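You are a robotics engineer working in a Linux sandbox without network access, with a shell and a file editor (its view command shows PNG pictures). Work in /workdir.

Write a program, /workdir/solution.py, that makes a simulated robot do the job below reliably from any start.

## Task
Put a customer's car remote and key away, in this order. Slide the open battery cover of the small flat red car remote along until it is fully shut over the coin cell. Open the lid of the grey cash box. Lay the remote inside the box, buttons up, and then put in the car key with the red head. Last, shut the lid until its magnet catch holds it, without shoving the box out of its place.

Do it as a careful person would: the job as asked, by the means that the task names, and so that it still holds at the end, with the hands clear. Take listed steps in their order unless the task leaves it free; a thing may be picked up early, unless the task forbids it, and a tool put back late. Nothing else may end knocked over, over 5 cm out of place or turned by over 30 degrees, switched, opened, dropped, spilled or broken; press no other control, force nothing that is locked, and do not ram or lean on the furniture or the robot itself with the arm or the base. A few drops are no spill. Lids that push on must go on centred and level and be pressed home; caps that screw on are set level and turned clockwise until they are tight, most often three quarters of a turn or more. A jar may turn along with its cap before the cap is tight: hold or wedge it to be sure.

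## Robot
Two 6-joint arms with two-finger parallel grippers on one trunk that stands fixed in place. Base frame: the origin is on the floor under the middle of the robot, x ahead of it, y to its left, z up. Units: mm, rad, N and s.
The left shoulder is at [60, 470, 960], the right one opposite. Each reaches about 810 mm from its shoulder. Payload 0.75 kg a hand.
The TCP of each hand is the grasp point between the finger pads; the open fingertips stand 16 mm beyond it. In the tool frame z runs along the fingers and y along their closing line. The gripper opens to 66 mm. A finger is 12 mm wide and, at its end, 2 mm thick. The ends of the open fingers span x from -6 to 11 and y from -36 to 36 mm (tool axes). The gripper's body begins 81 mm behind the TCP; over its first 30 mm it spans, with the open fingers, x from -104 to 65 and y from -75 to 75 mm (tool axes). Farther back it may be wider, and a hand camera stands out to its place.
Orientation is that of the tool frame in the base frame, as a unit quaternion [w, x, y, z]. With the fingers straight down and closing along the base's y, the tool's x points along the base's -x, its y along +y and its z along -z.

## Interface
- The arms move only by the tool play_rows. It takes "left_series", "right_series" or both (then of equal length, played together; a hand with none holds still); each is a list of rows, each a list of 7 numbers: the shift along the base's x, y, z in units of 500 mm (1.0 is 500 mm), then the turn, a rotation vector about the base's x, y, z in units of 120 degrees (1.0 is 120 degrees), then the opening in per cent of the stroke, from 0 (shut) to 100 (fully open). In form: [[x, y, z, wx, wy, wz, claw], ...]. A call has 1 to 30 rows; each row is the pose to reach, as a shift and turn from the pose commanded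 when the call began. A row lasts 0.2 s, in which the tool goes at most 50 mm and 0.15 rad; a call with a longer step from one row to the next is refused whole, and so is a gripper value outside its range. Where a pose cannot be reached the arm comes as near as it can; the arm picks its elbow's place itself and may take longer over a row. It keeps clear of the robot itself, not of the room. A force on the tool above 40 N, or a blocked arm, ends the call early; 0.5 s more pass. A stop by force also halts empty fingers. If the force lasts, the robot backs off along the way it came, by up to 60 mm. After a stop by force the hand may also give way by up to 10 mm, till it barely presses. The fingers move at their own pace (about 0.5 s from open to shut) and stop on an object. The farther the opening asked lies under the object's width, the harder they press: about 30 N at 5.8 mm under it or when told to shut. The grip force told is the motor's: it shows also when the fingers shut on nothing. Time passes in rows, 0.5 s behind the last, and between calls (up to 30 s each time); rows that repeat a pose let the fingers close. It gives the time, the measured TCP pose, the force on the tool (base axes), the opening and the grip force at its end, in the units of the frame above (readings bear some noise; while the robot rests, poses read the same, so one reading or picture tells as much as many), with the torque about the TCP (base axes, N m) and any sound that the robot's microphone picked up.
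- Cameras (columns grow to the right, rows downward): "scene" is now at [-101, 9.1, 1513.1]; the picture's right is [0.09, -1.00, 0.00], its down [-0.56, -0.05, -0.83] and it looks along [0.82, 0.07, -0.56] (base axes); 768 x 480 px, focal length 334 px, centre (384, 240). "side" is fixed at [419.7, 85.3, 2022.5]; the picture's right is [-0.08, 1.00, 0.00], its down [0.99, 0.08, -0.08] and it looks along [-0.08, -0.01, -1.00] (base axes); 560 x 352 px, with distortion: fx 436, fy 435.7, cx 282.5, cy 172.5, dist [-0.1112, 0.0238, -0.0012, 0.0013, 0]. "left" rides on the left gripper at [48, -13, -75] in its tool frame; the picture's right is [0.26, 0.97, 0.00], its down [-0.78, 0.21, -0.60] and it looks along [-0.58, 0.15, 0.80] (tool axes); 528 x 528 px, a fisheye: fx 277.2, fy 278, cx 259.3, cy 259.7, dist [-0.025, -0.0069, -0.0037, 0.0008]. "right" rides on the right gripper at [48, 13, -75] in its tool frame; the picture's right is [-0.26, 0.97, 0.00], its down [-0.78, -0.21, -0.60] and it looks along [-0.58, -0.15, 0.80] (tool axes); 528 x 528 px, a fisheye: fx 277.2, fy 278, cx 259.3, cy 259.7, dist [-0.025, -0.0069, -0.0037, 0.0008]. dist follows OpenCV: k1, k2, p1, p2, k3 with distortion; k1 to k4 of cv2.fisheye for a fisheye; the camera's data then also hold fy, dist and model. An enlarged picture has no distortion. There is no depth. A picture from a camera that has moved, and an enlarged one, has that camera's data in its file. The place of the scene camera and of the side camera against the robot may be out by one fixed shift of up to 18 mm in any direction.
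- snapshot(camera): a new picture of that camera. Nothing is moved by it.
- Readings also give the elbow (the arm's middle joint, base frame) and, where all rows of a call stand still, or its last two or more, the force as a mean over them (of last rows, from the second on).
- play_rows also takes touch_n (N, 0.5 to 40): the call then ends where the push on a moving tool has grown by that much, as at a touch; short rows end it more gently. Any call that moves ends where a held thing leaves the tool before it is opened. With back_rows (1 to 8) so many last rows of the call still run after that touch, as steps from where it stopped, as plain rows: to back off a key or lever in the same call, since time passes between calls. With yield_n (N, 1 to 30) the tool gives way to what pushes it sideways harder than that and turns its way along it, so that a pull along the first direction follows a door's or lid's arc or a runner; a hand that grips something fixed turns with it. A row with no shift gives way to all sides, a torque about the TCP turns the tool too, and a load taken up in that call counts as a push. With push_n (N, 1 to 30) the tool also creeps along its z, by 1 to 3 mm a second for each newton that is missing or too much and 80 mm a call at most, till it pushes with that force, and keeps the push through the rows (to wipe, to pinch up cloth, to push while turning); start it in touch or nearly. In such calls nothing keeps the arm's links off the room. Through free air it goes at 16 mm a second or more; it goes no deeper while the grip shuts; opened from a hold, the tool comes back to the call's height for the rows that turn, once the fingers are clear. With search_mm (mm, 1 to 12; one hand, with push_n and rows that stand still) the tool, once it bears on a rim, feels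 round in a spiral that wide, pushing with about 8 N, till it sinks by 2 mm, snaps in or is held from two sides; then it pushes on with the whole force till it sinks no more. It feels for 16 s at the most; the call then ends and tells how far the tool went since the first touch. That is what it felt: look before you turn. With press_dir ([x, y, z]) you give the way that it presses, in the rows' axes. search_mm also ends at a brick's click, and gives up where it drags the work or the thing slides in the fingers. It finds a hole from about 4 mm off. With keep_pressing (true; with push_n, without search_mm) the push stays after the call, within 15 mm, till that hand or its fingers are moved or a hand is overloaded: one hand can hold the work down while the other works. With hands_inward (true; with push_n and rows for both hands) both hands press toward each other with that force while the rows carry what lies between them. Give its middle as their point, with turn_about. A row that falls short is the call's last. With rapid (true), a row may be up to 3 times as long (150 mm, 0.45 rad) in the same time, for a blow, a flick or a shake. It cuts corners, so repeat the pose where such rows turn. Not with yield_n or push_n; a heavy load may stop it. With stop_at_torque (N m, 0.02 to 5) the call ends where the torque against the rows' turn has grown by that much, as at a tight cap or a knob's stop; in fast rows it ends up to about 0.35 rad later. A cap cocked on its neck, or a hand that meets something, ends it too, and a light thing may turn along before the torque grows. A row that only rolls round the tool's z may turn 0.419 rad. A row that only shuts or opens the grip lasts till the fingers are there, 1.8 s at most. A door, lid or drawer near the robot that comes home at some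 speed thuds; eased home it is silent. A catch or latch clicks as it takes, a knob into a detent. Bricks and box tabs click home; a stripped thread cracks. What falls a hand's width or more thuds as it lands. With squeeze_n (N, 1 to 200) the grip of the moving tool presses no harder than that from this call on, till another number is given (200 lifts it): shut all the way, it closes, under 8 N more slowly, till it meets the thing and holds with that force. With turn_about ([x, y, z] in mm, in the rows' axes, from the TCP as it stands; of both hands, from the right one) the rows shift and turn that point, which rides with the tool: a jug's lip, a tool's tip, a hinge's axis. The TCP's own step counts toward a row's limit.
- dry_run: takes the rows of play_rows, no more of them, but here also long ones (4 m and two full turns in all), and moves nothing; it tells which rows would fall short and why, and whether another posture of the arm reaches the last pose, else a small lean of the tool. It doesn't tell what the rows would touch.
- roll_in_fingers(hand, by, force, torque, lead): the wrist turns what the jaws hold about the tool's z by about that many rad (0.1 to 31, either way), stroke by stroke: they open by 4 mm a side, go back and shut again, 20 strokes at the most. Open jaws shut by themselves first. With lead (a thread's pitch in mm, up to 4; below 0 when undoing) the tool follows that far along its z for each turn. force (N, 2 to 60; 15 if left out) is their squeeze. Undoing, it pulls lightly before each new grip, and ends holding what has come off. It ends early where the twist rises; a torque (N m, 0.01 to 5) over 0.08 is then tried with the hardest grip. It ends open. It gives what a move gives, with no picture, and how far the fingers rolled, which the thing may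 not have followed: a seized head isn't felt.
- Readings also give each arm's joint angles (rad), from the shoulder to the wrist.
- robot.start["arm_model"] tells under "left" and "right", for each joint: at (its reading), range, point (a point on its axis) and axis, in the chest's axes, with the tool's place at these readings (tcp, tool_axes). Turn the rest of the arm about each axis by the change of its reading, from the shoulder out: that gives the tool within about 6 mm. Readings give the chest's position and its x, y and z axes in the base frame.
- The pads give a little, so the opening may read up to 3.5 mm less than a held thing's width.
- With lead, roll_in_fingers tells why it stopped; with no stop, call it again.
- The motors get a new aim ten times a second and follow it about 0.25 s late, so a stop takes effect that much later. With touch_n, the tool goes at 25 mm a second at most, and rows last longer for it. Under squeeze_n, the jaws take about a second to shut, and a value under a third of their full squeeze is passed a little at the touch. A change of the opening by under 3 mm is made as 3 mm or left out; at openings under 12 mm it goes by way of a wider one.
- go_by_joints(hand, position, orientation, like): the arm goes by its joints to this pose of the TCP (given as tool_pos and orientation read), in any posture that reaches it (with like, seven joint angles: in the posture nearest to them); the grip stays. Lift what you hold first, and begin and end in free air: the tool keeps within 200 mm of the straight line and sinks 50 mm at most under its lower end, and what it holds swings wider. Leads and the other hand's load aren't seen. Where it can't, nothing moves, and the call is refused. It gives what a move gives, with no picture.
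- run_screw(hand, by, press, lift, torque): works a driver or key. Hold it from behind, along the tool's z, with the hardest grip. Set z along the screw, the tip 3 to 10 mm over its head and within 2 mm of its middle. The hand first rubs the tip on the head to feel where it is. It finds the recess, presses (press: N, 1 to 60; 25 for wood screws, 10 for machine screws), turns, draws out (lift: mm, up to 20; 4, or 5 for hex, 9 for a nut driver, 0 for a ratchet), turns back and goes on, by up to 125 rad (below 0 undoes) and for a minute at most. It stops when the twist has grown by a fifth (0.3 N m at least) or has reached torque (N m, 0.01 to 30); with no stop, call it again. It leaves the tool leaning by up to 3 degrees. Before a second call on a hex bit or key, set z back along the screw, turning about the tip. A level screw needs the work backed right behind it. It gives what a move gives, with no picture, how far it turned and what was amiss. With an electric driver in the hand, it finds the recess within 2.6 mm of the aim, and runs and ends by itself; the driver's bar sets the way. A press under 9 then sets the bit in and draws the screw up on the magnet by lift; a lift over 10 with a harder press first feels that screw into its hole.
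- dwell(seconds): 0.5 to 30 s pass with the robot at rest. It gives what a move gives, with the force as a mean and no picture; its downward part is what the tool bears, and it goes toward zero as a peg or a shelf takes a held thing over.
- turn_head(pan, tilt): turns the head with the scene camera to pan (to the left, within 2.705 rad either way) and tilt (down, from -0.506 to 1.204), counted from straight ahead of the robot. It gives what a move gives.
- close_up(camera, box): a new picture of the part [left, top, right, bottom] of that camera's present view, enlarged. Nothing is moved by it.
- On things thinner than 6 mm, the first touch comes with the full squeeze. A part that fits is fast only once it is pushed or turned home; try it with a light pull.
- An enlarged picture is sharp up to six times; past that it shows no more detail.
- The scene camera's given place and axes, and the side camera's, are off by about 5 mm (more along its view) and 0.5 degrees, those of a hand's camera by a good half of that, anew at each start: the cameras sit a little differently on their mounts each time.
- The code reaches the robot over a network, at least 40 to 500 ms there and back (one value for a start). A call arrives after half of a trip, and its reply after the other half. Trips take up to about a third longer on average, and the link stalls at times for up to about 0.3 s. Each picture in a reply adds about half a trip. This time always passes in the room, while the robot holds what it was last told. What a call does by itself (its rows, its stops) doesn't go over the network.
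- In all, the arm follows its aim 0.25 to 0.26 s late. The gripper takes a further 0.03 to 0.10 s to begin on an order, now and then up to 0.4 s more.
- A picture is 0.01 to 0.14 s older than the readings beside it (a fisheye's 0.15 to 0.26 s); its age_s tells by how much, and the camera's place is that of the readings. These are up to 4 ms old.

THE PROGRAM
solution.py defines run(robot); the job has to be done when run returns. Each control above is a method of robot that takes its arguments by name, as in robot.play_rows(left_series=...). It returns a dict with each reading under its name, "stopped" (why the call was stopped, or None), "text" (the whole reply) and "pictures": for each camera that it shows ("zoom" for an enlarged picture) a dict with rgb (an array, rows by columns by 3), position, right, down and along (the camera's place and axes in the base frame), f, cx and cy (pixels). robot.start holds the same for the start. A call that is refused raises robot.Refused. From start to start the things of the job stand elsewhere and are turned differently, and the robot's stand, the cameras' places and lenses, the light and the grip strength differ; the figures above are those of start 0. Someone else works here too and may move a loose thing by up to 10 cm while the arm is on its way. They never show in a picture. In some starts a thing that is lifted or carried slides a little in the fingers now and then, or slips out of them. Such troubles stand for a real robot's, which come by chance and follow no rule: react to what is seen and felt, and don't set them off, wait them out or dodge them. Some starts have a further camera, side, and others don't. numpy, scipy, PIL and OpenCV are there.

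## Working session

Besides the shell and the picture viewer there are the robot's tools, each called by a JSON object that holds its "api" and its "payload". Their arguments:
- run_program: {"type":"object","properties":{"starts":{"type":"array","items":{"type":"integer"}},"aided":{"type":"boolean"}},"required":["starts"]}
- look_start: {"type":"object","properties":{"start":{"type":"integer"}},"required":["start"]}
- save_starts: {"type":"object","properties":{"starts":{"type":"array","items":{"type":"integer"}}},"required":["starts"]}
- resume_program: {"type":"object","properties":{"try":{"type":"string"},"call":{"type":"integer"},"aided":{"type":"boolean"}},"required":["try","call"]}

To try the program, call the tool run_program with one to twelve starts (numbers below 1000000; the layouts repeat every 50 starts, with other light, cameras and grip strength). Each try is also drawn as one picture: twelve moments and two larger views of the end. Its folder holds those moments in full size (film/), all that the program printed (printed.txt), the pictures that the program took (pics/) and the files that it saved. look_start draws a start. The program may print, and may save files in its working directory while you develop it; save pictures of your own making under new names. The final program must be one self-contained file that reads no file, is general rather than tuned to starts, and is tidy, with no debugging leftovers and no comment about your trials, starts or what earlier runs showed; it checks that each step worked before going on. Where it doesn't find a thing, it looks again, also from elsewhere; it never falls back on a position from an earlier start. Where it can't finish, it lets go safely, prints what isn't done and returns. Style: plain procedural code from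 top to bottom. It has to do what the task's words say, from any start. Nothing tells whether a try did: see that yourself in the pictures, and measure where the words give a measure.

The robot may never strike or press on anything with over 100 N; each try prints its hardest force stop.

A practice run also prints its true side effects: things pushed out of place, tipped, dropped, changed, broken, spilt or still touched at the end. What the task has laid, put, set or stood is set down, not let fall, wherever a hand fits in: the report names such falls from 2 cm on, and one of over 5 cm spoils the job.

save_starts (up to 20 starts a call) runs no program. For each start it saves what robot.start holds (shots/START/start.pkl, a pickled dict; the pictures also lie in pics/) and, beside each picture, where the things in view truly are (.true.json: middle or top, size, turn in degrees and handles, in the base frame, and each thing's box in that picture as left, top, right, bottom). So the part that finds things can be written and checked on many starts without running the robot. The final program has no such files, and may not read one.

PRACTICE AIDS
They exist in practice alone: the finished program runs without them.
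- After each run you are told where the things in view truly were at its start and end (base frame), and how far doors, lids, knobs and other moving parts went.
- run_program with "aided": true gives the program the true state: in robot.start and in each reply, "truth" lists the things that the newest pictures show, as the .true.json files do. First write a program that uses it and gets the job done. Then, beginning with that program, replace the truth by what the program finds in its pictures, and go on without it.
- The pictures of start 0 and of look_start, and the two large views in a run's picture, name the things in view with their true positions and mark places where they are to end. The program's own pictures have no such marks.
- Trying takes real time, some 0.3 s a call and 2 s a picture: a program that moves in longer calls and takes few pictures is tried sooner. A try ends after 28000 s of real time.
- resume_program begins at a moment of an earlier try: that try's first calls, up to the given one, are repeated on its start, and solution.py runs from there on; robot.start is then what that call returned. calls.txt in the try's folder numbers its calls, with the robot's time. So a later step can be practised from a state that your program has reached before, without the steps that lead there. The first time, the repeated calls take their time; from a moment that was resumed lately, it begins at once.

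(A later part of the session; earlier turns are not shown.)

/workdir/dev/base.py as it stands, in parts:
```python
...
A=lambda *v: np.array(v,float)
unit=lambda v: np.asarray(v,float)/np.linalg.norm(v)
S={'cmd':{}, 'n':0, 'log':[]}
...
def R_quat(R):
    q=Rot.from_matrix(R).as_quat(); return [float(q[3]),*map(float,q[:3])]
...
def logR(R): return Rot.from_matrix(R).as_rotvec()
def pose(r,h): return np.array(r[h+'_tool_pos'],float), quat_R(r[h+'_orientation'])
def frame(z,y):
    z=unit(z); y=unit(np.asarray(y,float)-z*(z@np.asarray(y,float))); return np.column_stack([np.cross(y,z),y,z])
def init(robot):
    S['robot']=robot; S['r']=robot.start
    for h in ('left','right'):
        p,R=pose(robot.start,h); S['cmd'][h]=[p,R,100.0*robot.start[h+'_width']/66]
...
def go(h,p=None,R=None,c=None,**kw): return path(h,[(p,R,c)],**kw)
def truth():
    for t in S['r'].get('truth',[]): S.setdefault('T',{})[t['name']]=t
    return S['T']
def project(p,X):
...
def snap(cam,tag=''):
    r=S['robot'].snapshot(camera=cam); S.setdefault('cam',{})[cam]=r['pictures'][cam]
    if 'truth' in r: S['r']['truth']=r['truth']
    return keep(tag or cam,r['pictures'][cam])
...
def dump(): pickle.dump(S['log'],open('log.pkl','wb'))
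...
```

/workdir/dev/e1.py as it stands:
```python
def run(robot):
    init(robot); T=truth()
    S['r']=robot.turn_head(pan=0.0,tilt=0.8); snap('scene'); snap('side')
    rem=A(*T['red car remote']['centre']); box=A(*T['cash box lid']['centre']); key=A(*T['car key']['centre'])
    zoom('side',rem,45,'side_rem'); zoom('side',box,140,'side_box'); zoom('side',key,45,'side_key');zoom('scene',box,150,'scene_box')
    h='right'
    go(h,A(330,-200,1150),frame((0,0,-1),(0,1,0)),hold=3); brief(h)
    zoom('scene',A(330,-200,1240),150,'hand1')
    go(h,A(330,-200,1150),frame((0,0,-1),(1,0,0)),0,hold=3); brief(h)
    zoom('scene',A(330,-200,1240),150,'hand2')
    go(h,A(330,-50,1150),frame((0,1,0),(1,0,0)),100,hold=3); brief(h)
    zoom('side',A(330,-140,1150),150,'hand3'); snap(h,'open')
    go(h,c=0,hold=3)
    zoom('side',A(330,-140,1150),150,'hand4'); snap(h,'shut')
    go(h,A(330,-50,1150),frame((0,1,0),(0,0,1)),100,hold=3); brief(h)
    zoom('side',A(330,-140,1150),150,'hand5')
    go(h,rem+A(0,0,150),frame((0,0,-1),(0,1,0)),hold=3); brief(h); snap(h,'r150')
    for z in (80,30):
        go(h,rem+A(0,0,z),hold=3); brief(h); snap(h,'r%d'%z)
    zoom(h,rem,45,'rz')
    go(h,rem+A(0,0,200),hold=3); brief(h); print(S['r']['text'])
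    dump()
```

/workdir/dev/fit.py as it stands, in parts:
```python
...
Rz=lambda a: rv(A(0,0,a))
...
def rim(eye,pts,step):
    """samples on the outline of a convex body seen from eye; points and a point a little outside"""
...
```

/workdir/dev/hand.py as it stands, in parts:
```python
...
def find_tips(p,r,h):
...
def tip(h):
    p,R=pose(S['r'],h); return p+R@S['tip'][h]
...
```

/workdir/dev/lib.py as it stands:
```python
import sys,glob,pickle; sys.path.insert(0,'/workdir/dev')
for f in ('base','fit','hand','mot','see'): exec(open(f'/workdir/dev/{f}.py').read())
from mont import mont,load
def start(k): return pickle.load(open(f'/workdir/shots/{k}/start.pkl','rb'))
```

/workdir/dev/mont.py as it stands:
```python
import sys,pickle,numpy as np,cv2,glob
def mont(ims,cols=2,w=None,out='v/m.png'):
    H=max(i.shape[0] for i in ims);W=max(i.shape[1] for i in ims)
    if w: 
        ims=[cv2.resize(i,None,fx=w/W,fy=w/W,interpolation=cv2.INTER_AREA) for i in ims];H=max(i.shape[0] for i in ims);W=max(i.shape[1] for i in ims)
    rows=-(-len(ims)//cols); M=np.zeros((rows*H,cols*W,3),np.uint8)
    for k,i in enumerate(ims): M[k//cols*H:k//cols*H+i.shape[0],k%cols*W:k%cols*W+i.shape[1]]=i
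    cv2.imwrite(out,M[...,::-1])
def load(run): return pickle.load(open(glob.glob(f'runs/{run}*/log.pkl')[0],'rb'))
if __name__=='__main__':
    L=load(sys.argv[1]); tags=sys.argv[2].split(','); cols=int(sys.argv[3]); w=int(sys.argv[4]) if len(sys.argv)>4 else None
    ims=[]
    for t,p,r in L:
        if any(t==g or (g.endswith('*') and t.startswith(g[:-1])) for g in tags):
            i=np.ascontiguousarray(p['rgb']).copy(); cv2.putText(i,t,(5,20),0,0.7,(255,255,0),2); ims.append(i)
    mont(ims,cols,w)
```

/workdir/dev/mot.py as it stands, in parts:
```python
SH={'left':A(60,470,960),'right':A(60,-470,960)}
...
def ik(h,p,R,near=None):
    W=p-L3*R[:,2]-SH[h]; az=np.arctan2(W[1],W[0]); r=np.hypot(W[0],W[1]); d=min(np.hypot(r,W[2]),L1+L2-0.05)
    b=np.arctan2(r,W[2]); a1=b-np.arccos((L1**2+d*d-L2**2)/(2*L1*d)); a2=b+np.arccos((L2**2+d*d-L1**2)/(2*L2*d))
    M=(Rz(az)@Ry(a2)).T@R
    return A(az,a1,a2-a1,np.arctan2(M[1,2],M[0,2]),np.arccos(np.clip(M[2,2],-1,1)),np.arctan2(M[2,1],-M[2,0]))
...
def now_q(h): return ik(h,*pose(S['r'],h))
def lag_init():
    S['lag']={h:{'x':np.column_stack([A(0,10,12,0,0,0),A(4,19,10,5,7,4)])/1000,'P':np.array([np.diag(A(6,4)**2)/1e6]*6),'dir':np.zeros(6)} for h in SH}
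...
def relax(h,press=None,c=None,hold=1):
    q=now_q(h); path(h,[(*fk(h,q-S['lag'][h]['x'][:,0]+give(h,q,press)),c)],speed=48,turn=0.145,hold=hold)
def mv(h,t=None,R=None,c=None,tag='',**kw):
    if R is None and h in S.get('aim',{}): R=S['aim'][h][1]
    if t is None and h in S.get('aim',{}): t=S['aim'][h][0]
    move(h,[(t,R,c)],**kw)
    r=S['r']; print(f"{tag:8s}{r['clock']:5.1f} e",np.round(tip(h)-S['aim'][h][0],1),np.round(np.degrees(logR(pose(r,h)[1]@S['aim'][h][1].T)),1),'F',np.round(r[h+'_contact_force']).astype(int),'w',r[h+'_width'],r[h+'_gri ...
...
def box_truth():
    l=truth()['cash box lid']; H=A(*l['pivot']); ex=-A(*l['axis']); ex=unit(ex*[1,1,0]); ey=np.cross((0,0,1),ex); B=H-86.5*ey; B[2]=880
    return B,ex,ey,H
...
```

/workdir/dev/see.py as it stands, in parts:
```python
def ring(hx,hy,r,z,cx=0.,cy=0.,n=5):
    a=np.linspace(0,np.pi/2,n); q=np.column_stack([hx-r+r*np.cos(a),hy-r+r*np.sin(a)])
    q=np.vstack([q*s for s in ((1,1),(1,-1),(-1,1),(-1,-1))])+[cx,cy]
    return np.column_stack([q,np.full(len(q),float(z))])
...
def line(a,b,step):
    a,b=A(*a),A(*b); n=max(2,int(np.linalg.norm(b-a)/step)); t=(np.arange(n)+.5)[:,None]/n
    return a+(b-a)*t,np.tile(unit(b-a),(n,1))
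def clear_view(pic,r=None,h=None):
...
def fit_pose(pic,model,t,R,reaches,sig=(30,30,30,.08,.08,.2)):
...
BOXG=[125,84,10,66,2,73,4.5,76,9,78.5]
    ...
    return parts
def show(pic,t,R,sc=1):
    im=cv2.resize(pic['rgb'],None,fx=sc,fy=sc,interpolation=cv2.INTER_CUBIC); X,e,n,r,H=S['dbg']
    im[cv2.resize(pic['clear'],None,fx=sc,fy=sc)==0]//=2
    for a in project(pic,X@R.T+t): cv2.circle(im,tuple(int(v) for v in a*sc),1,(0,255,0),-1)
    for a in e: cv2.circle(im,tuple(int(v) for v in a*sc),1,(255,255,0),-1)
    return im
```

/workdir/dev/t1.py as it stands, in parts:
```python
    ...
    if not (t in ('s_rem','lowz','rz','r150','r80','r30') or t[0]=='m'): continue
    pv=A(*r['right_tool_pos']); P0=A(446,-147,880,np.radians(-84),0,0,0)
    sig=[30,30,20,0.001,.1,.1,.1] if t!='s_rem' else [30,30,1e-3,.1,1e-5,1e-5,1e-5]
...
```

View /workdir/v/m.png

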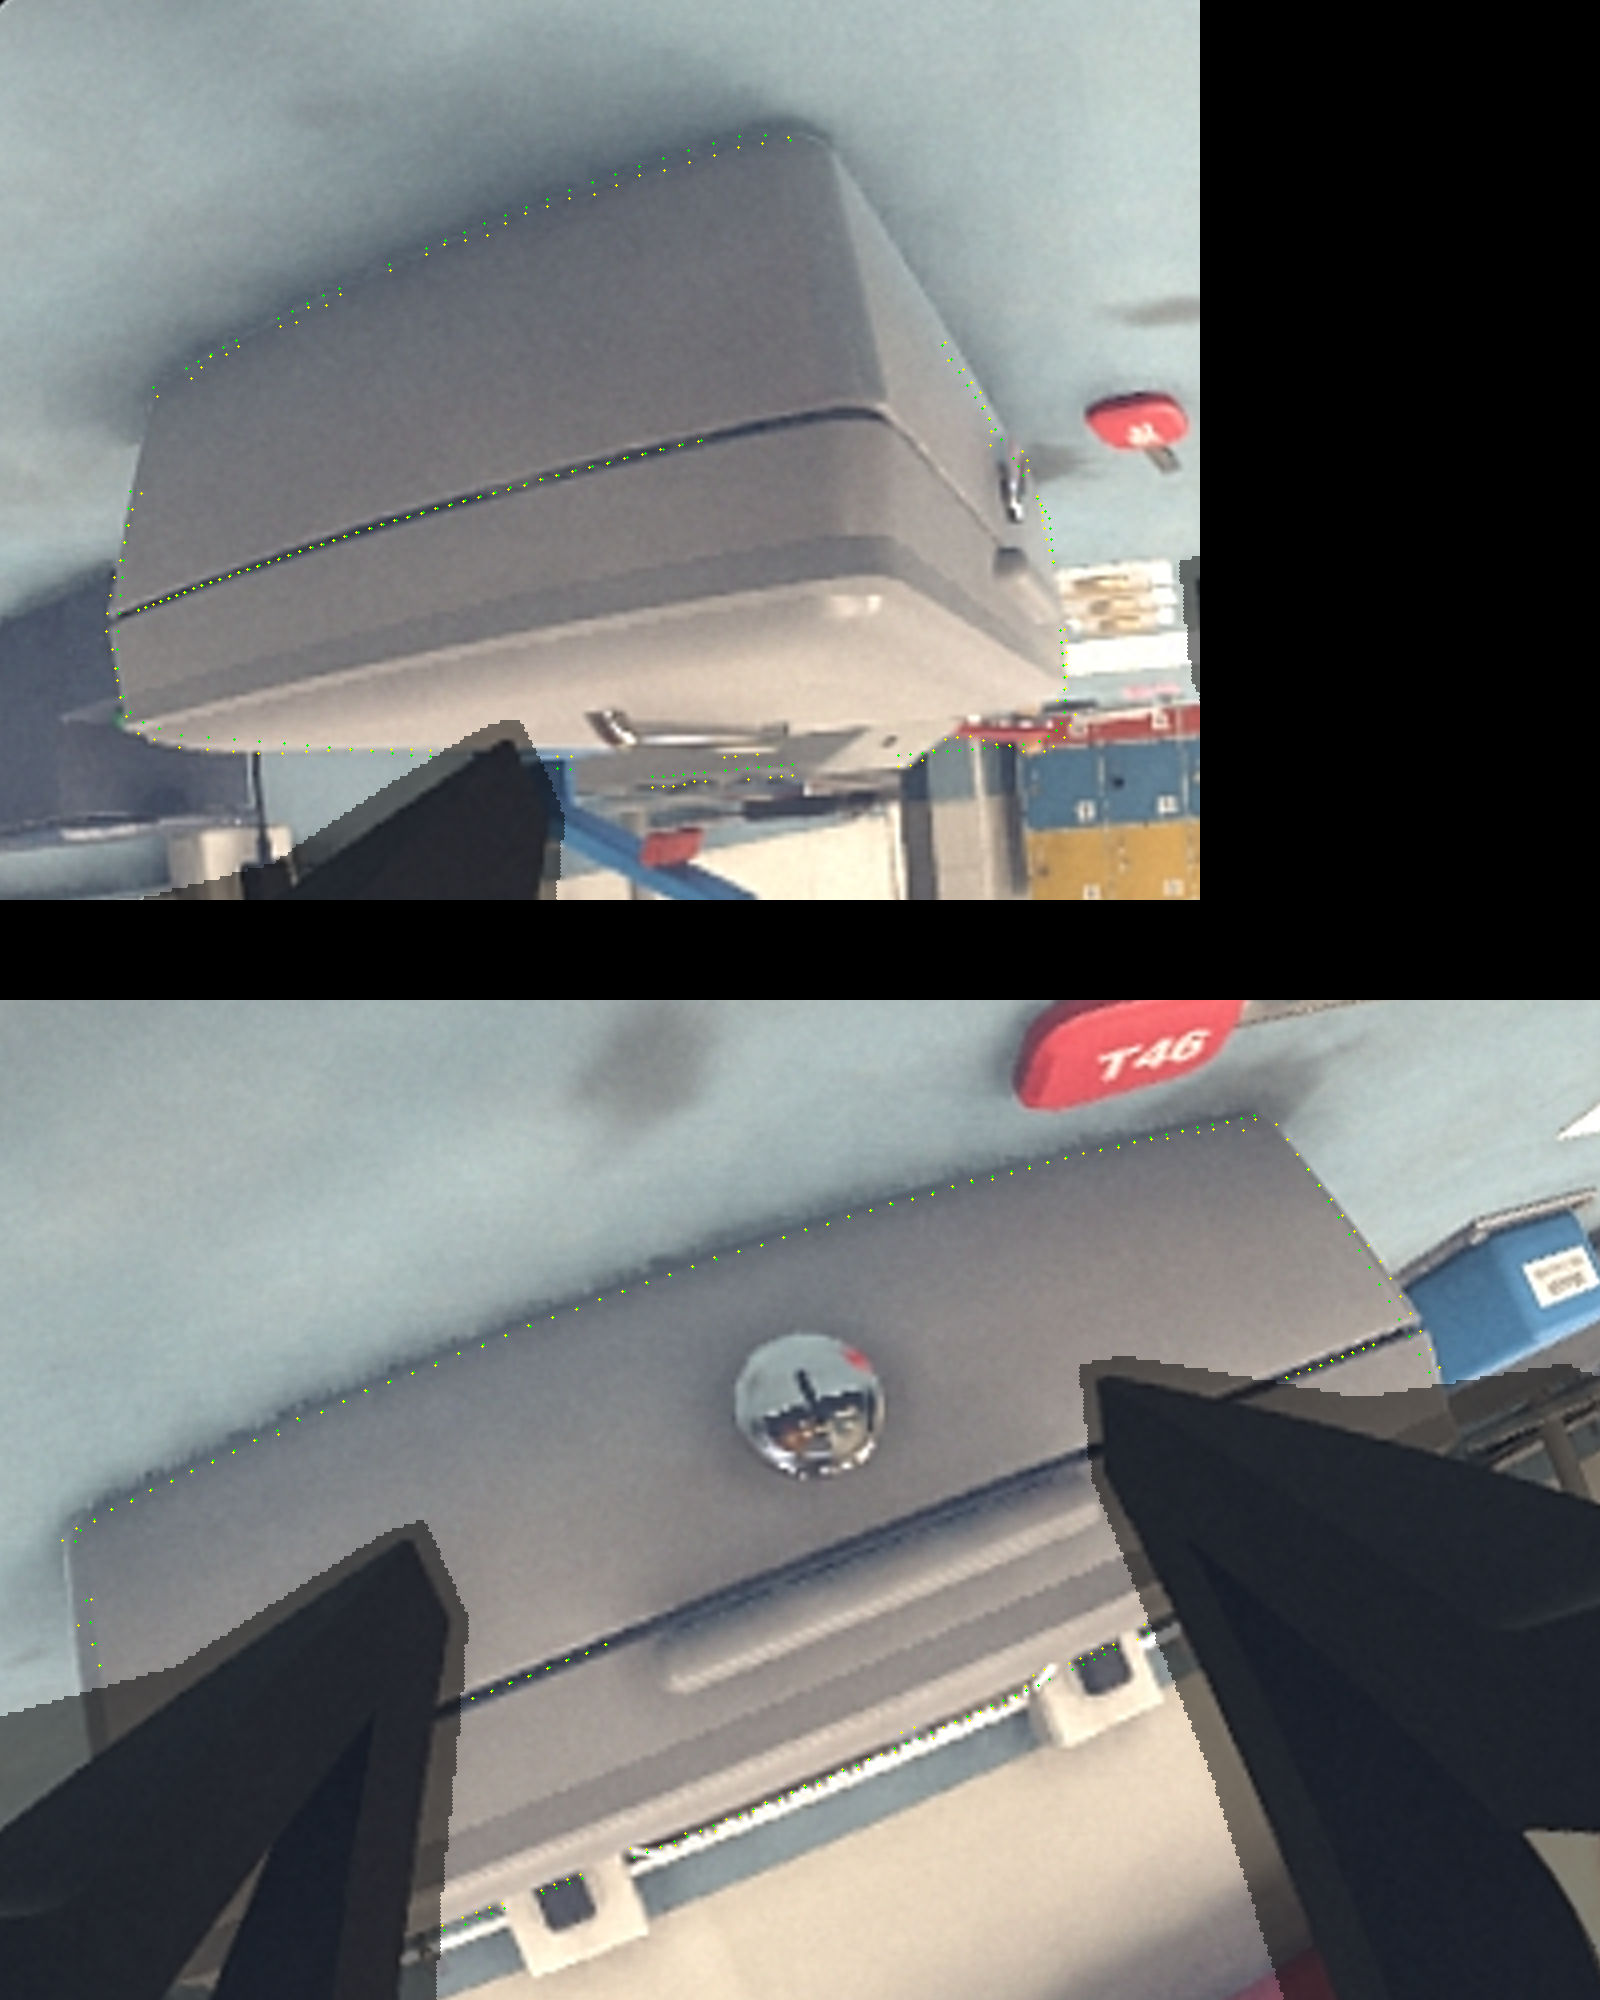

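```bash
cd /workdir; cat > dev/e10.py <<'E'
ez=A(0,0,1)
def see_box(h,t,R,tag,reaches=(20,15,10,6,4,2,1.5,1.5)):
    p=snap(h,tag); clear_view(p,S['r'],h); t,R,q=fit_pose(p,box_model,t,R,reaches)
    print(tag,'box',t,np.degrees(logR(R@Rz(-np.arctan2(R[1,0],R[0,0])))),round(q,2),'tip in box',(tip(h)-t)@R); return t,R
def jump(h,t,R):
    S['r']=S['robot'].go_by_joints(hand=h,position=list(t-R@S['tip'][h]),orientation=R_quat(R)); S['cmd'][h]=[t-R@S['tip'][h],R,S['cmd'][h][2]]
def roll(h,a,**kw):
    p,R,c=S['cmd'][h]; go(h,p,R@Rz(a),**kw)
def state(h,tag):
    r=S['r']; snap('scene',tag); T=truth(); print(tag,'w',r[h+'_width'],r[h+'_grip_force'],'F',np.round(r[h+'_contact_force']),'tq',np.round(A(*r[h+'_wrist_torque'])@pose(r,h)[1],2),'lag',np.round((now_q(h)-ik(h,*S['cmd'][h][:2]))*1000),'lid',T['cash box lid']['now'],T['cash box lid']['centre']); return T['cash box lid']['now']
def run(robot):
    init(robot); lag_init(); T=truth()
    for g in SH: find_tips(robot.start['pictures'][g],robot.start,g)
    S['r']=robot.turn_head(pan=0.1,tilt=0.8)
    B,ex,ey,H=box_truth(); Q=np.column_stack([ex,ey,ez]); h='left'; sx=-1
    d=unit(A(-sx,1,0)); t=np.radians(35); z=d*np.cos(t)-ez*np.sin(t); y=unit(A(-sx,-1,0)); y=y*np.cos(.4)+np.sin(.4)*(d*np.sin(t)+ez*np.cos(t))
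    Rb=frame(z,y)
    if Rb[2,0]<0: Rb=frame(z,-y)
    sgn=np.sign(np.cross(z,y)[2]); C=A(sx*125,-84,50)+d*15
    print(ik(h,B+Q@C,Q@Rb))
    jump(h,B+Q@(C-70*z+30*ez),Q@Rb); B,Q=see_box(h,B,Q,'a')
    mv(h,B+Q@(C-30*z),Q@Rb,c=80,speed=10); B,Q=see_box(h,B,Q,'b',(6,4,2,1.5,1.5))
    mv(h,B+Q@C,Q@Rb,speed=5); see_box(h,B,Q,'c',(6,4,2,1.5,1.5)); state(h,'in')
    relax(h,Q@d*5); go(h,c=0,hold=8,squeeze_n=10); state(h,'pinch'); snap(h,'d')
    for i in range(4):
        roll(h,sgn*0.08,hold=3); a=state(h,'roll%d'%i); snap(h,'r%d'%i)
        if a>1 or S['r'][h+'_width']<5: break
    go(h,c=100,hold=3,squeeze_n=200); mv(h,tip(h)-40*Q@z,free=False); state(h,'off')
    dump()
E
cat > mk.sh <<'E'
cat dev/base.py dev/fit.py dev/hand.py dev/mot.py dev/see.py "$@" > solution.py
E
sh mk.sh dev/e10.py
```

```text
(no output)
```

{"api": "run_program", "payload": {"starts": [6], "aided": true}}

```text
start 6: the program ran to its end; ended at 19 s after 18 calls; force stops 0; side effects: none; picture: runs/017_start6/film.png
truly, at the start (base frame, mm): red car remote battery cover middle [445.0, -147.0, 894.0], slid to 24.0 (shut 0.0, open 24.0); cash box lid middle [518.0, 80.0, 956.0], turned to -0.0 degrees (shut 0.0, open 105.0); red car remote middle [446.0, -147.0, 886.0], turned -84.0 degrees; car key middle [399.0, 161.0, 883.0], turned 99.0 degrees; blister pack middle [451.0, 429.0, 884.0], turned -88.0 degrees; blister pack middle [450.0, 519.0, 884.0], turned -87.0 degrees; blister pack middle [451.0, 609.0, 884.0], turned -91.0 degrees; access card middle [497.0, -372.0, 883.0], turned -91.0 degrees; battery pack middle [520.0, -620.0, 906.0], turned -82.0 degrees; card tray middle [530.0, -320.0, 886.0], turned -90.0 degrees; access card middle [563.0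, -372.0, 883.0], turned -89.0 degrees; access card middle [497.0, -268.0, 883.0], turned -91.0 degrees; battery pack middle [510.0, -730.0, 906.0], turned -95.0 degrees; red car remote unlock button middle [423.0, -159.0, 896.0], slid to -0.0 (shut 0.0, open 2.0); access card middle [563.0, -268.0, 883.0], turned -90.0 degrees; red car remote lock button middle [421.0, -140.0, 896.0], slid to -0.0 (shut 0.0, open 2.0)
truly, at the end (base frame, mm): red car remote battery cover middle [445.0, -147.0, 894.0], slid to 24.0 (shut 0.0, open 24.0); cash box lid middle [534.0, 71.0, 956.0], turned to -0.0 degrees (shut 0.0, open 105.0); red car remote middle [446.0, -147.0, 886.0], turned -84.0 degrees; car key middle [399.0, 161.0, 883.0], turned 99.0 degrees; cash box middle [536.0, 70.0, 907.0], turned -94.0 degrees; blister pack middle [451.0, 429.0, 884.0], turned -88.0 degrees; blister pack middle [450.0, 519.0, 884.0], turned -87.0 degrees; label printer print button middle [735.0, 64.0, 933.0], slid to -0.0 (shut 0.0, open 2.0); access card middle [497.0, -372.0, 883.0], turned -91.0 degrees; battery pack middle [520.0, -620.0, 906.0], turned -82.0 degrees; label printer middle [750.0, 100.0, 922.0], turned -90.0 degrees; red car remote lock button middle [421.0, -140.0, 896.0], slid to -0.0 (shut 0.0, open 2.0); coin cell middle [468.0, -145.0, 890.0], turned -84.0 degrees; blister pack middle [451.0, 609.0, 884.0], turned -91.0 degrees; electronics bench cards drawer middle [426.0, -100.0, 758.0], slid to 0.0 (shut 0.0, open 330.0); card tray middle [530.0, -320.0, 886.0], turned -90.0 degrees
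truly, parts that move: red car remote battery cover slides from 0 (shut) to 24 (open) mm: 24 at the start, 24 to 24 on the way, 24 at the end; cash box lid turns from 0 (shut) to 105 (open) degrees: -0 at the start, -0 to -0 on the way, -0 at the end; red car remote unlock button slides from 0 (shut) to 2 (open) mm: -0 at the start, -0 to -0 on the way, -0 at the end; red car remote lock button slides from 0 (shut) to 2 (open) mm: -0 at the start, -0 to -0 on the way, -0 at the end; label printer print button slides from 0 (shut) to 2 (open) mm: -0 at the start, -0 to -0 on the way, -0 at the end; electronics bench cards drawer slides from 0 (shut) to 330 (open) mm: 0 at the start, 0 to 0 on the way, 0 at the end
tips left [ 1.44  1.11 21.42] 0.9523809523809523
tips right [-0.43  1.55 15.05] 0.9642857142857143
[-0.53  0.32  2.01 -2.13  0.24 -1.25]
a box [526.29  68.16 871.87] [-4.59  4.45 -0.18] 0.48 tip in box [-159.52 -127.18  131.57]
          6.2 e [ 1.3 -5.2 -0.5] [-0.1 -0.1 -0.5] F [-10   4   3] w 54.0 0.1 
b box [527.14  64.31 876.9 ] [-6.85  3.04 -0.17] 0.31 tip in box [-122.82  -95.75   68.91]
          8.6 e [-0.4  1.7  1.2] [ 0.2 -0.2  0.2] F [-12   6   6] w 54.2 0.3 
c box [532.9   65.44 877.69] [-6.21  2.17 -0.11] 0.42 tip in box [-114.55  -80.02   49.96]
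in w 54.2 0.3 F [-12.   6.   6.] tq [ 0.25 -0.12  0.11] lag [ -7.  -4.  14.   2. -12.  -0.] lid -0.0 [523.0, 79.0, 956.0]
pinch w 25.6 7.2 F [-2.  4. -0.] tq [-0.17  0.07  0.03] lag [-1. 13.  8. -7. -2.  4.] lid -0.0 [530.0, 75.0, 956.0]
STOP stopped in row 4 (left hand): the held thing left the tool; the commanded pose is now the measured one
roll0 w 0.0 17.3 F [-0.  0.  2.] tq [ 0.36 -0.14  0.1 ] lag [0. 0. 0. 0. 0. 0.] lid -0.0 [534.0, 71.0, 956.0]
         19.0 e [3.3 0.9 8.6] [-0.6 -0.6  0.3] F [13 -6 -6] w 65.6 0.0 
off w 65.6 0.0 F [13. -6. -6.] tq [-0.25  0.04 -0.08] lag [ -1.  18. -11.  10.   6. -15.] lid -0.0 [534.0, 71.0, 956.0]
```

```bash
cd /workdir; python3 dev/mont.py 017 'a,b,c,d' 4
```

```text
(no output)
```

View /workdir/v/m.png

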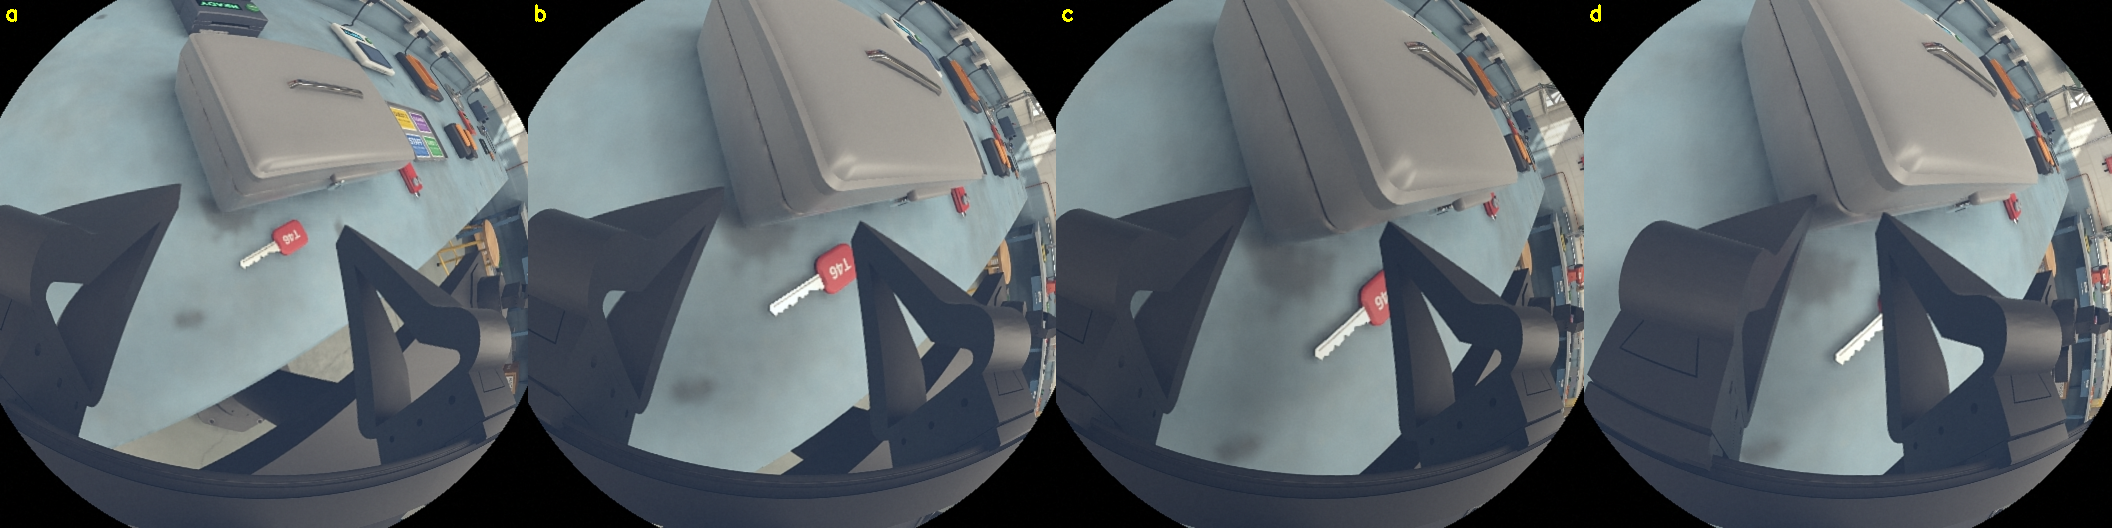

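```bash
cd /workdir; cat > dev/t6.py <<'E'
from lib import *
D={tag:(p,r) for tag,p,r in load('007')}; D6={tag:(p,r) for tag,p,r in load('006')}
def rect(p,o,u,v,w,h,sc):
    a,b=np.meshgrid(np.arange(w*sc)/sc,np.arange(h*sc)/sc); X=o+a[...,None]*u+b[...,None]*v
    q=project(p,X).astype(np.float32)-.5; im=cv2.remap(p['rgb'],q[...,0],q[...,1],cv2.INTER_CUBIC)
    lo,hi=np.percentile(im,(1,99)); im=np.clip((im.astype(float)-lo)/(hi-lo)*255,0,255).astype(np.uint8)
    for k in range(0,h,10): cv2.line(im,(0,k*sc),(15,k*sc),(255,255,0),1); cv2.putText(im,str(k),(16,k*sc+4),0,.4,(255,255,0))
    for k in range(0,w,10): cv2.line(im,(k*sc,0),(k*sc,15),(255,255,0),1); cv2.putText(im,str(k),(k*sc-8,26),0,.35,(255,255,0))
    return im
p,r=D['s_box']; clear_view(p); t,R,q=fit_pose(p,box_model,A(520,80,880),Rz(-np.pi/2),(20,15,10,6,4,2,1.5,1),(30,30,1,.005,.005,.1)); print(t,p['position'])
i1=rect(p,t+R@A(-140,-84,100),R[:,0],-R[:,2],280,110,6)
p,r=D6['side_box']; clear_view(p); t,R,q=fit_pose(p,box_model,A(520,80,880),Rz(-np.pi/2),(20,15,10,6,4,2,1.5,1),(30,30,1,.005,.005,.1)); print(t,p['position'],p['f'])
i2=rect(p,t+R@A(-140,100,70),R[:,0],-R[:,1],280,200,6)
mont([i1],1,out='v/a.png'); cv2.imwrite('v/m.png',np.vstack([i1,i2])[...,::-1])
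E
python3 dev/t6.py
```

```text
[511.84  83.27 880.94] [-111.3    0.1 1492.5]
[517.93  86.9  879.56] [ 325.7 1206.7 1481.7] 1553.8
```

View /workdir/v/m.png

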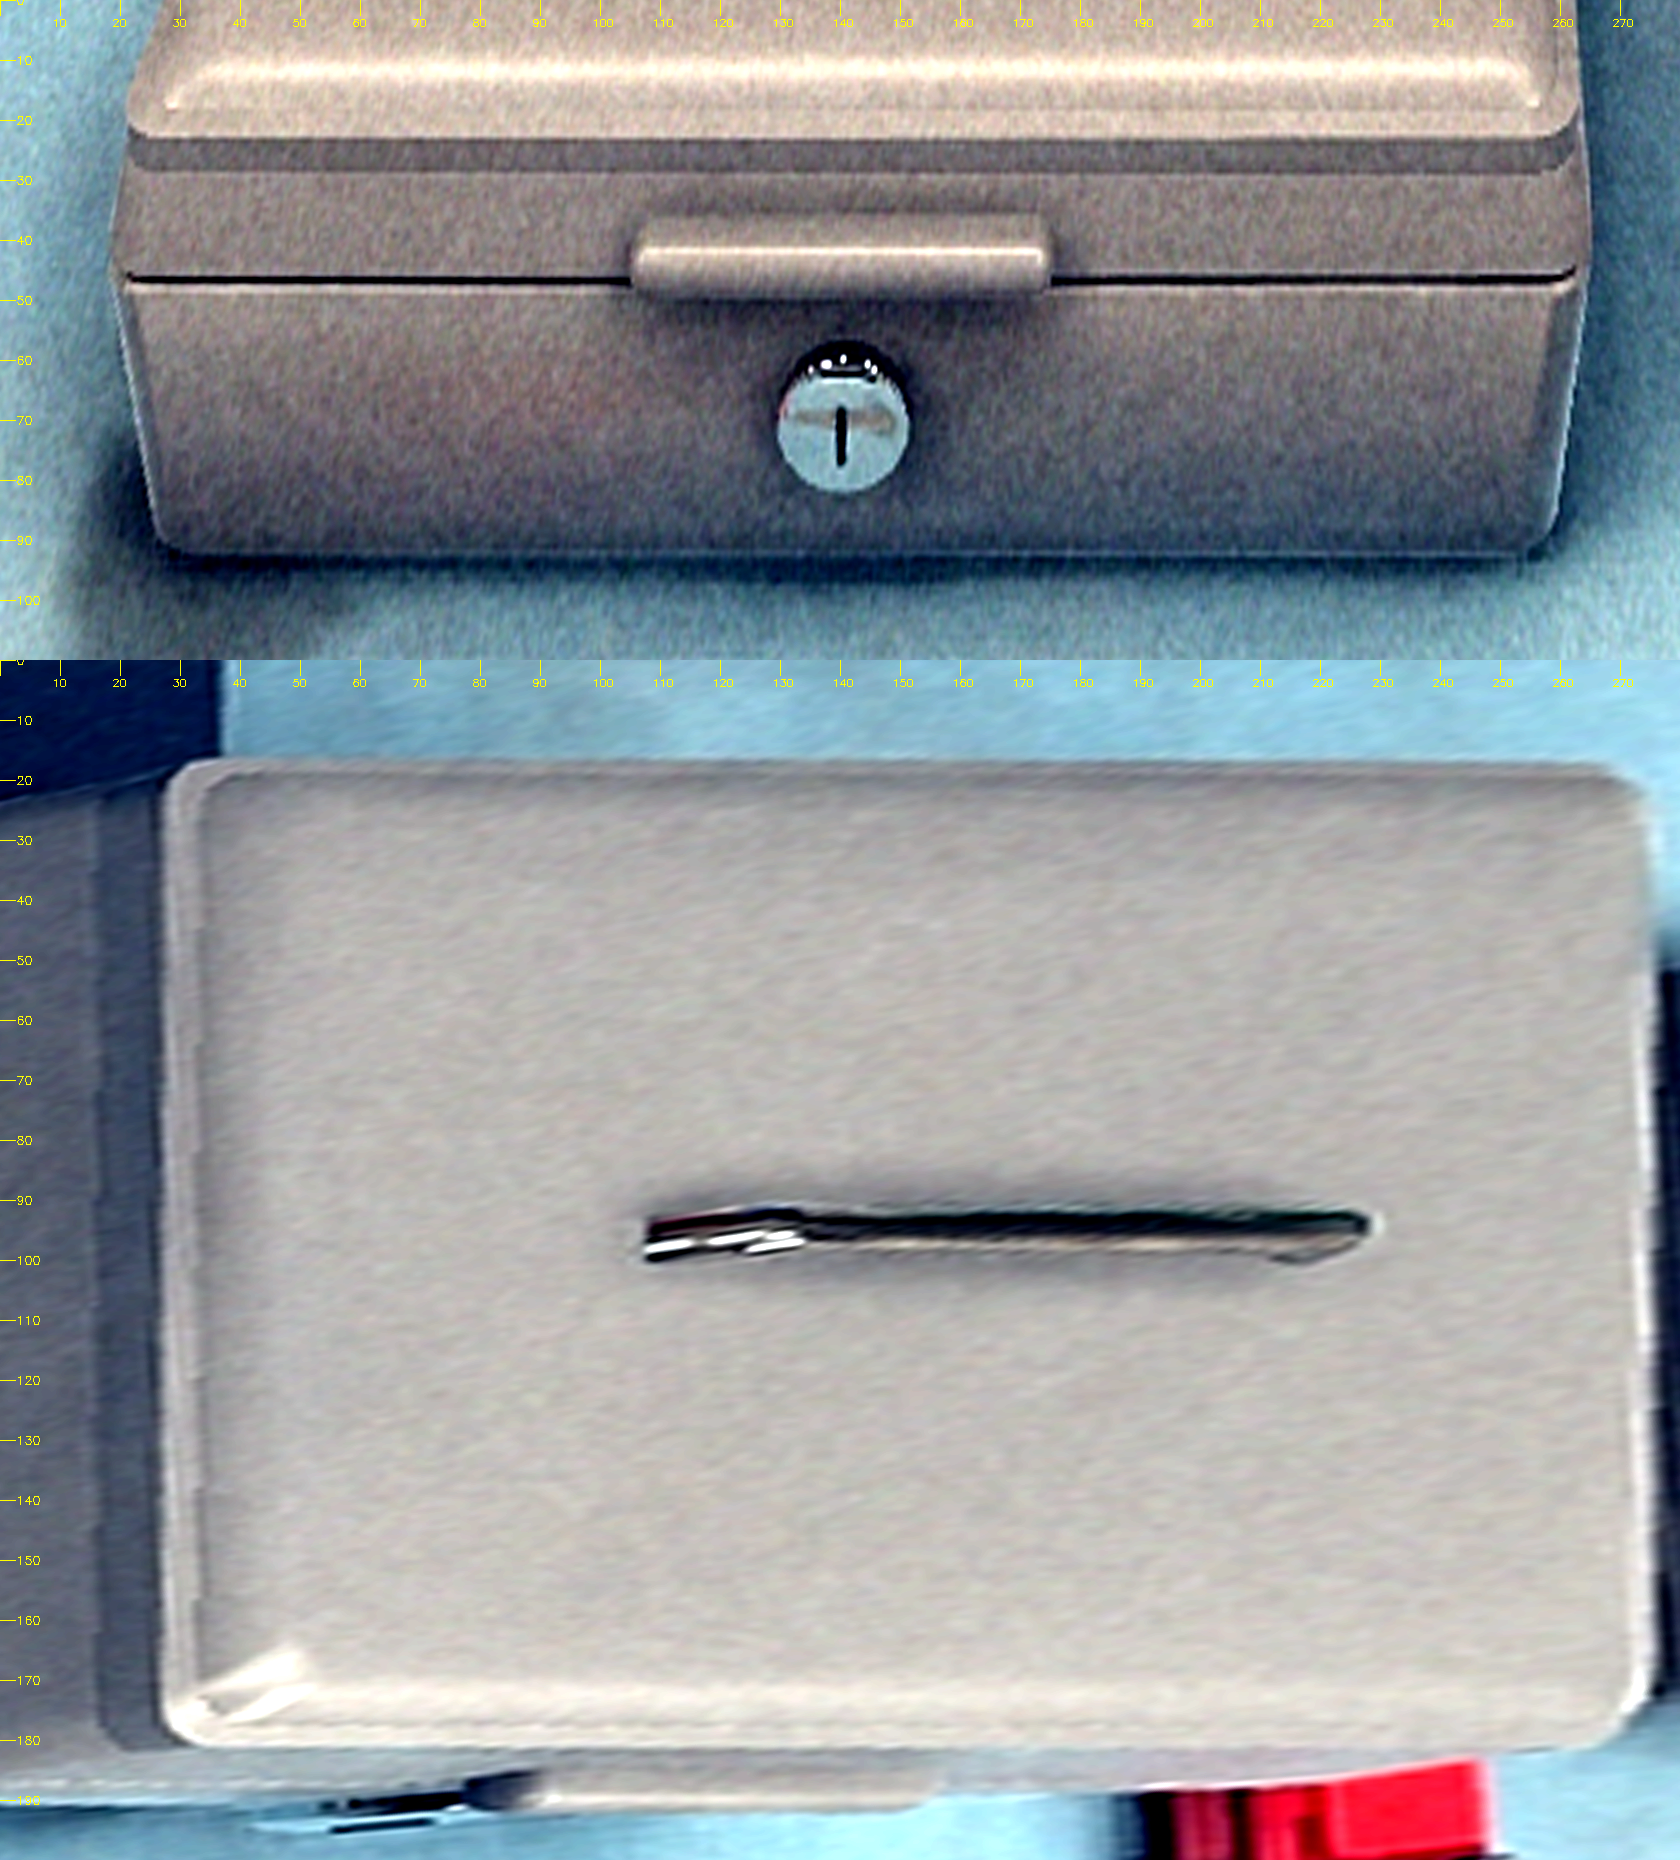

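```bash
cd /workdir; python3 - <<'E'
s=open('dev/see.py').read()
a=s.index('BOXG='); b=s.index('def show')
s=s[:a]+'''BOXG=[125,84,10,7,3,74,12,78.5,20,80]
def box_model(eye,g=None):
    hx,hy,r,b,i2,z2,i3,z3,i4,z4=BOXG if g is None else g
    hull=np.vstack([ring(hx-b,hy-b,r,0),ring(hx,hy,r,53),ring(hx,hy,r,54),ring(hx-i2,hy-i2,r,z2),ring(hx-i3,hy-i3,r,z3),ring(hx-i4,hy-i4,r,z4)])
    parts=[(*rim(eye,hull,4),'warm',1)]
    for n,u,d,half in ((A(1,0,0),A(0,1,0),hx,72),(A(-1,0,0),A(0,1,0),hx,72),(A(0,1,0),A(1,0,0),hy,112),(A(0,-1,0),A(1,0,0),hy,112)):
        for inset,z,kind in ((.3,53.5,0),(i2,z2,-1)):
            X,T=line(n*(d-inset)-u*half+[0,0,z],n*(d-inset)+u*half+[0,0,z],3); v=unit_rows(eye-X); see=(v@n>.3)&((v[:,2]>.15)|(kind==0))
            if n[1]<0 and kind==0: see&=np.abs(X[:,0])>40
            if see.sum()>3: parts.append((X[see],T[see],np.cross(v,np.cross(A(0,0,1),v))[see]/np.hypot(v[see,0],v[see,1])[:,None],'grey',kind))
    return parts
def unit_rows(v): return v/np.linalg.norm(v,axis=1)[:,None]
'''+s[b:]
open('dev/see.py','w').write(s)
E
cat > dev/t4.py <<'E'
from lib import *
import io,contextlib
ims=[]; F=[]
for run,k,tags in (('007',6,['front','end','s_box']),('015',6,['a','b','c']),('017',6,['a','b']),('011',6,['box0','box1','box2']),('013',10,['box0','box1'])):
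    st=start(k)
    with contextlib.redirect_stdout(io.StringIO()):
        for h in SH: find_tips(st['pictures'][h],st,h)
    for tag,p,r in load(run):
        if tag not in tags: continue
        h=min(SH,key=lambda h:np.linalg.norm(p['position']-r[h+'_tool_pos']))
        clear_view(p,r,h if p.get('model')=='fisheye' else None)
        t,R=(A(520,80,880),Rz(-np.pi/2)) if k==6 else (A(433,-70,880),Rz(np.radians(73)))
        t,R,q=fit_pose(p,box_model,t,R,(20,15,10,6,4,2,1.5,1)); F.append([p,t,R])
def rep():
  for p,t,R in F:
    t,R,q=fit_pose(p,box_model,t,R,(2,1.5,1))
    print(t,np.degrees(logR(R@Rz(-np.arctan2(R[1,0],R[0,0]))))[:2],round(np.degrees(np.arctan2(R[1,0],R[0,0])),1),round(q,2))
    ims.append(cv2.resize(show(p,t,R),(528,528)))
rep(); mont([ims[i] for i in (1,2,3,5,6,7,8,10)],4)
def score():
    s=0
    for f in F:
        t,R,q=fit_pose(f[0],box_model,f[1],f[2],(2,1.5)); r=S['dbg'][3]; s+=np.mean(np.log(1+(r/.4)**2))
    return s
best=score(); print(best)
for step in (1,.5):
  for i in range(len(BOXG)):
    if i==0: continue
    for d in (step,-step):
        while True:
            BOXG[i]+=d; s=score()
            if s<best-1e-3: best=s
            else: BOXG[i]-=d; break
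  print(BOXG,best)
rep()
E
time python3 dev/t4.py
```

```text
[508.14  82.59 884.64] [-0.05 -0.68] -89.9 0.93
[527.68  75.03 890.55] [ 0.01 -4.27] -91.1 0.63
[517.85  82.94 894.84] [3.02 1.3 ] -89.6 0.49
[528.79  80.64 884.89] [-2.86 -0.44] -88.4 0.6
[527.62  73.41 888.55] [-2.81 -2.29] -88.5 0.7
[527.74  81.44 884.43] [-2.87 -0.2 ] -89.0 0.54
[519.32  73.85 876.91] [-3.37  3.04] -87.6 0.72
[520.53  72.02 884.43] [-3.43  2.39] -88.9 0.73
[519.67  78.31 886.04] [-0.08  1.12] -90.1 0.79
[520.76  75.55 884.43] [-0.11  0.32] -90.5 0.71
[520.2   78.22 885.81] [-0.32  1.19] -90.0 0.82
[428.48 -70.26 877.98] [0.73 1.31] 72.5 0.73
[429.47 -70.22 878.13] [0.46 1.26] 72.3 0.8
10.524488161568037
[125, 84, 10, 8, 3, 75, 10, 78.5, 20, 80] 10.022018527854843
[125, 84.0, 10.0, 7.5, 2.0, 75.0, 8.0, 78.5, 20.0, 80.0] 9.179892527592004
[509.82  82.34 881.74] [-0.06 -0.22] -89.9 0.94
[527.09  74.82 890.51] [ 0.02 -4.21] -91.1 0.63
[517.74  82.99 894.91] [3.19 0.89] -89.6 0.53
[529.46  78.93 884.53] [-2.83 -0.73] -88.3 0.77
[528.34  71.53 888.3 ] [-2.95 -2.44] -88.4 0.69
[529.15  77.35 884.34] [-2.9 -0.6] -88.3 0.71
[518.76  74.28 876.04] [-2.88  2.96] -87.5 0.72
[520.03  72.42 883.86] [-3.13  2.44] -89.0 0.74
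[519.59  78.51 884.15] [-0.07  1.07] -90.2 0.82
[521.08  75.94 882.71] [-0.32  0.82] -90.7 0.73
[520.17  78.69 883.94] [-0.52  1.  ] -90.1 0.84
[428.42 -70.07 875.58] [0.17 1.5 ] 72.6 0.74
[429.55 -69.82 875.86] [0.16 1.58] 72.5 0.8
real	0m7.246s
user	0m6.889s
sys	0m0.210s
```

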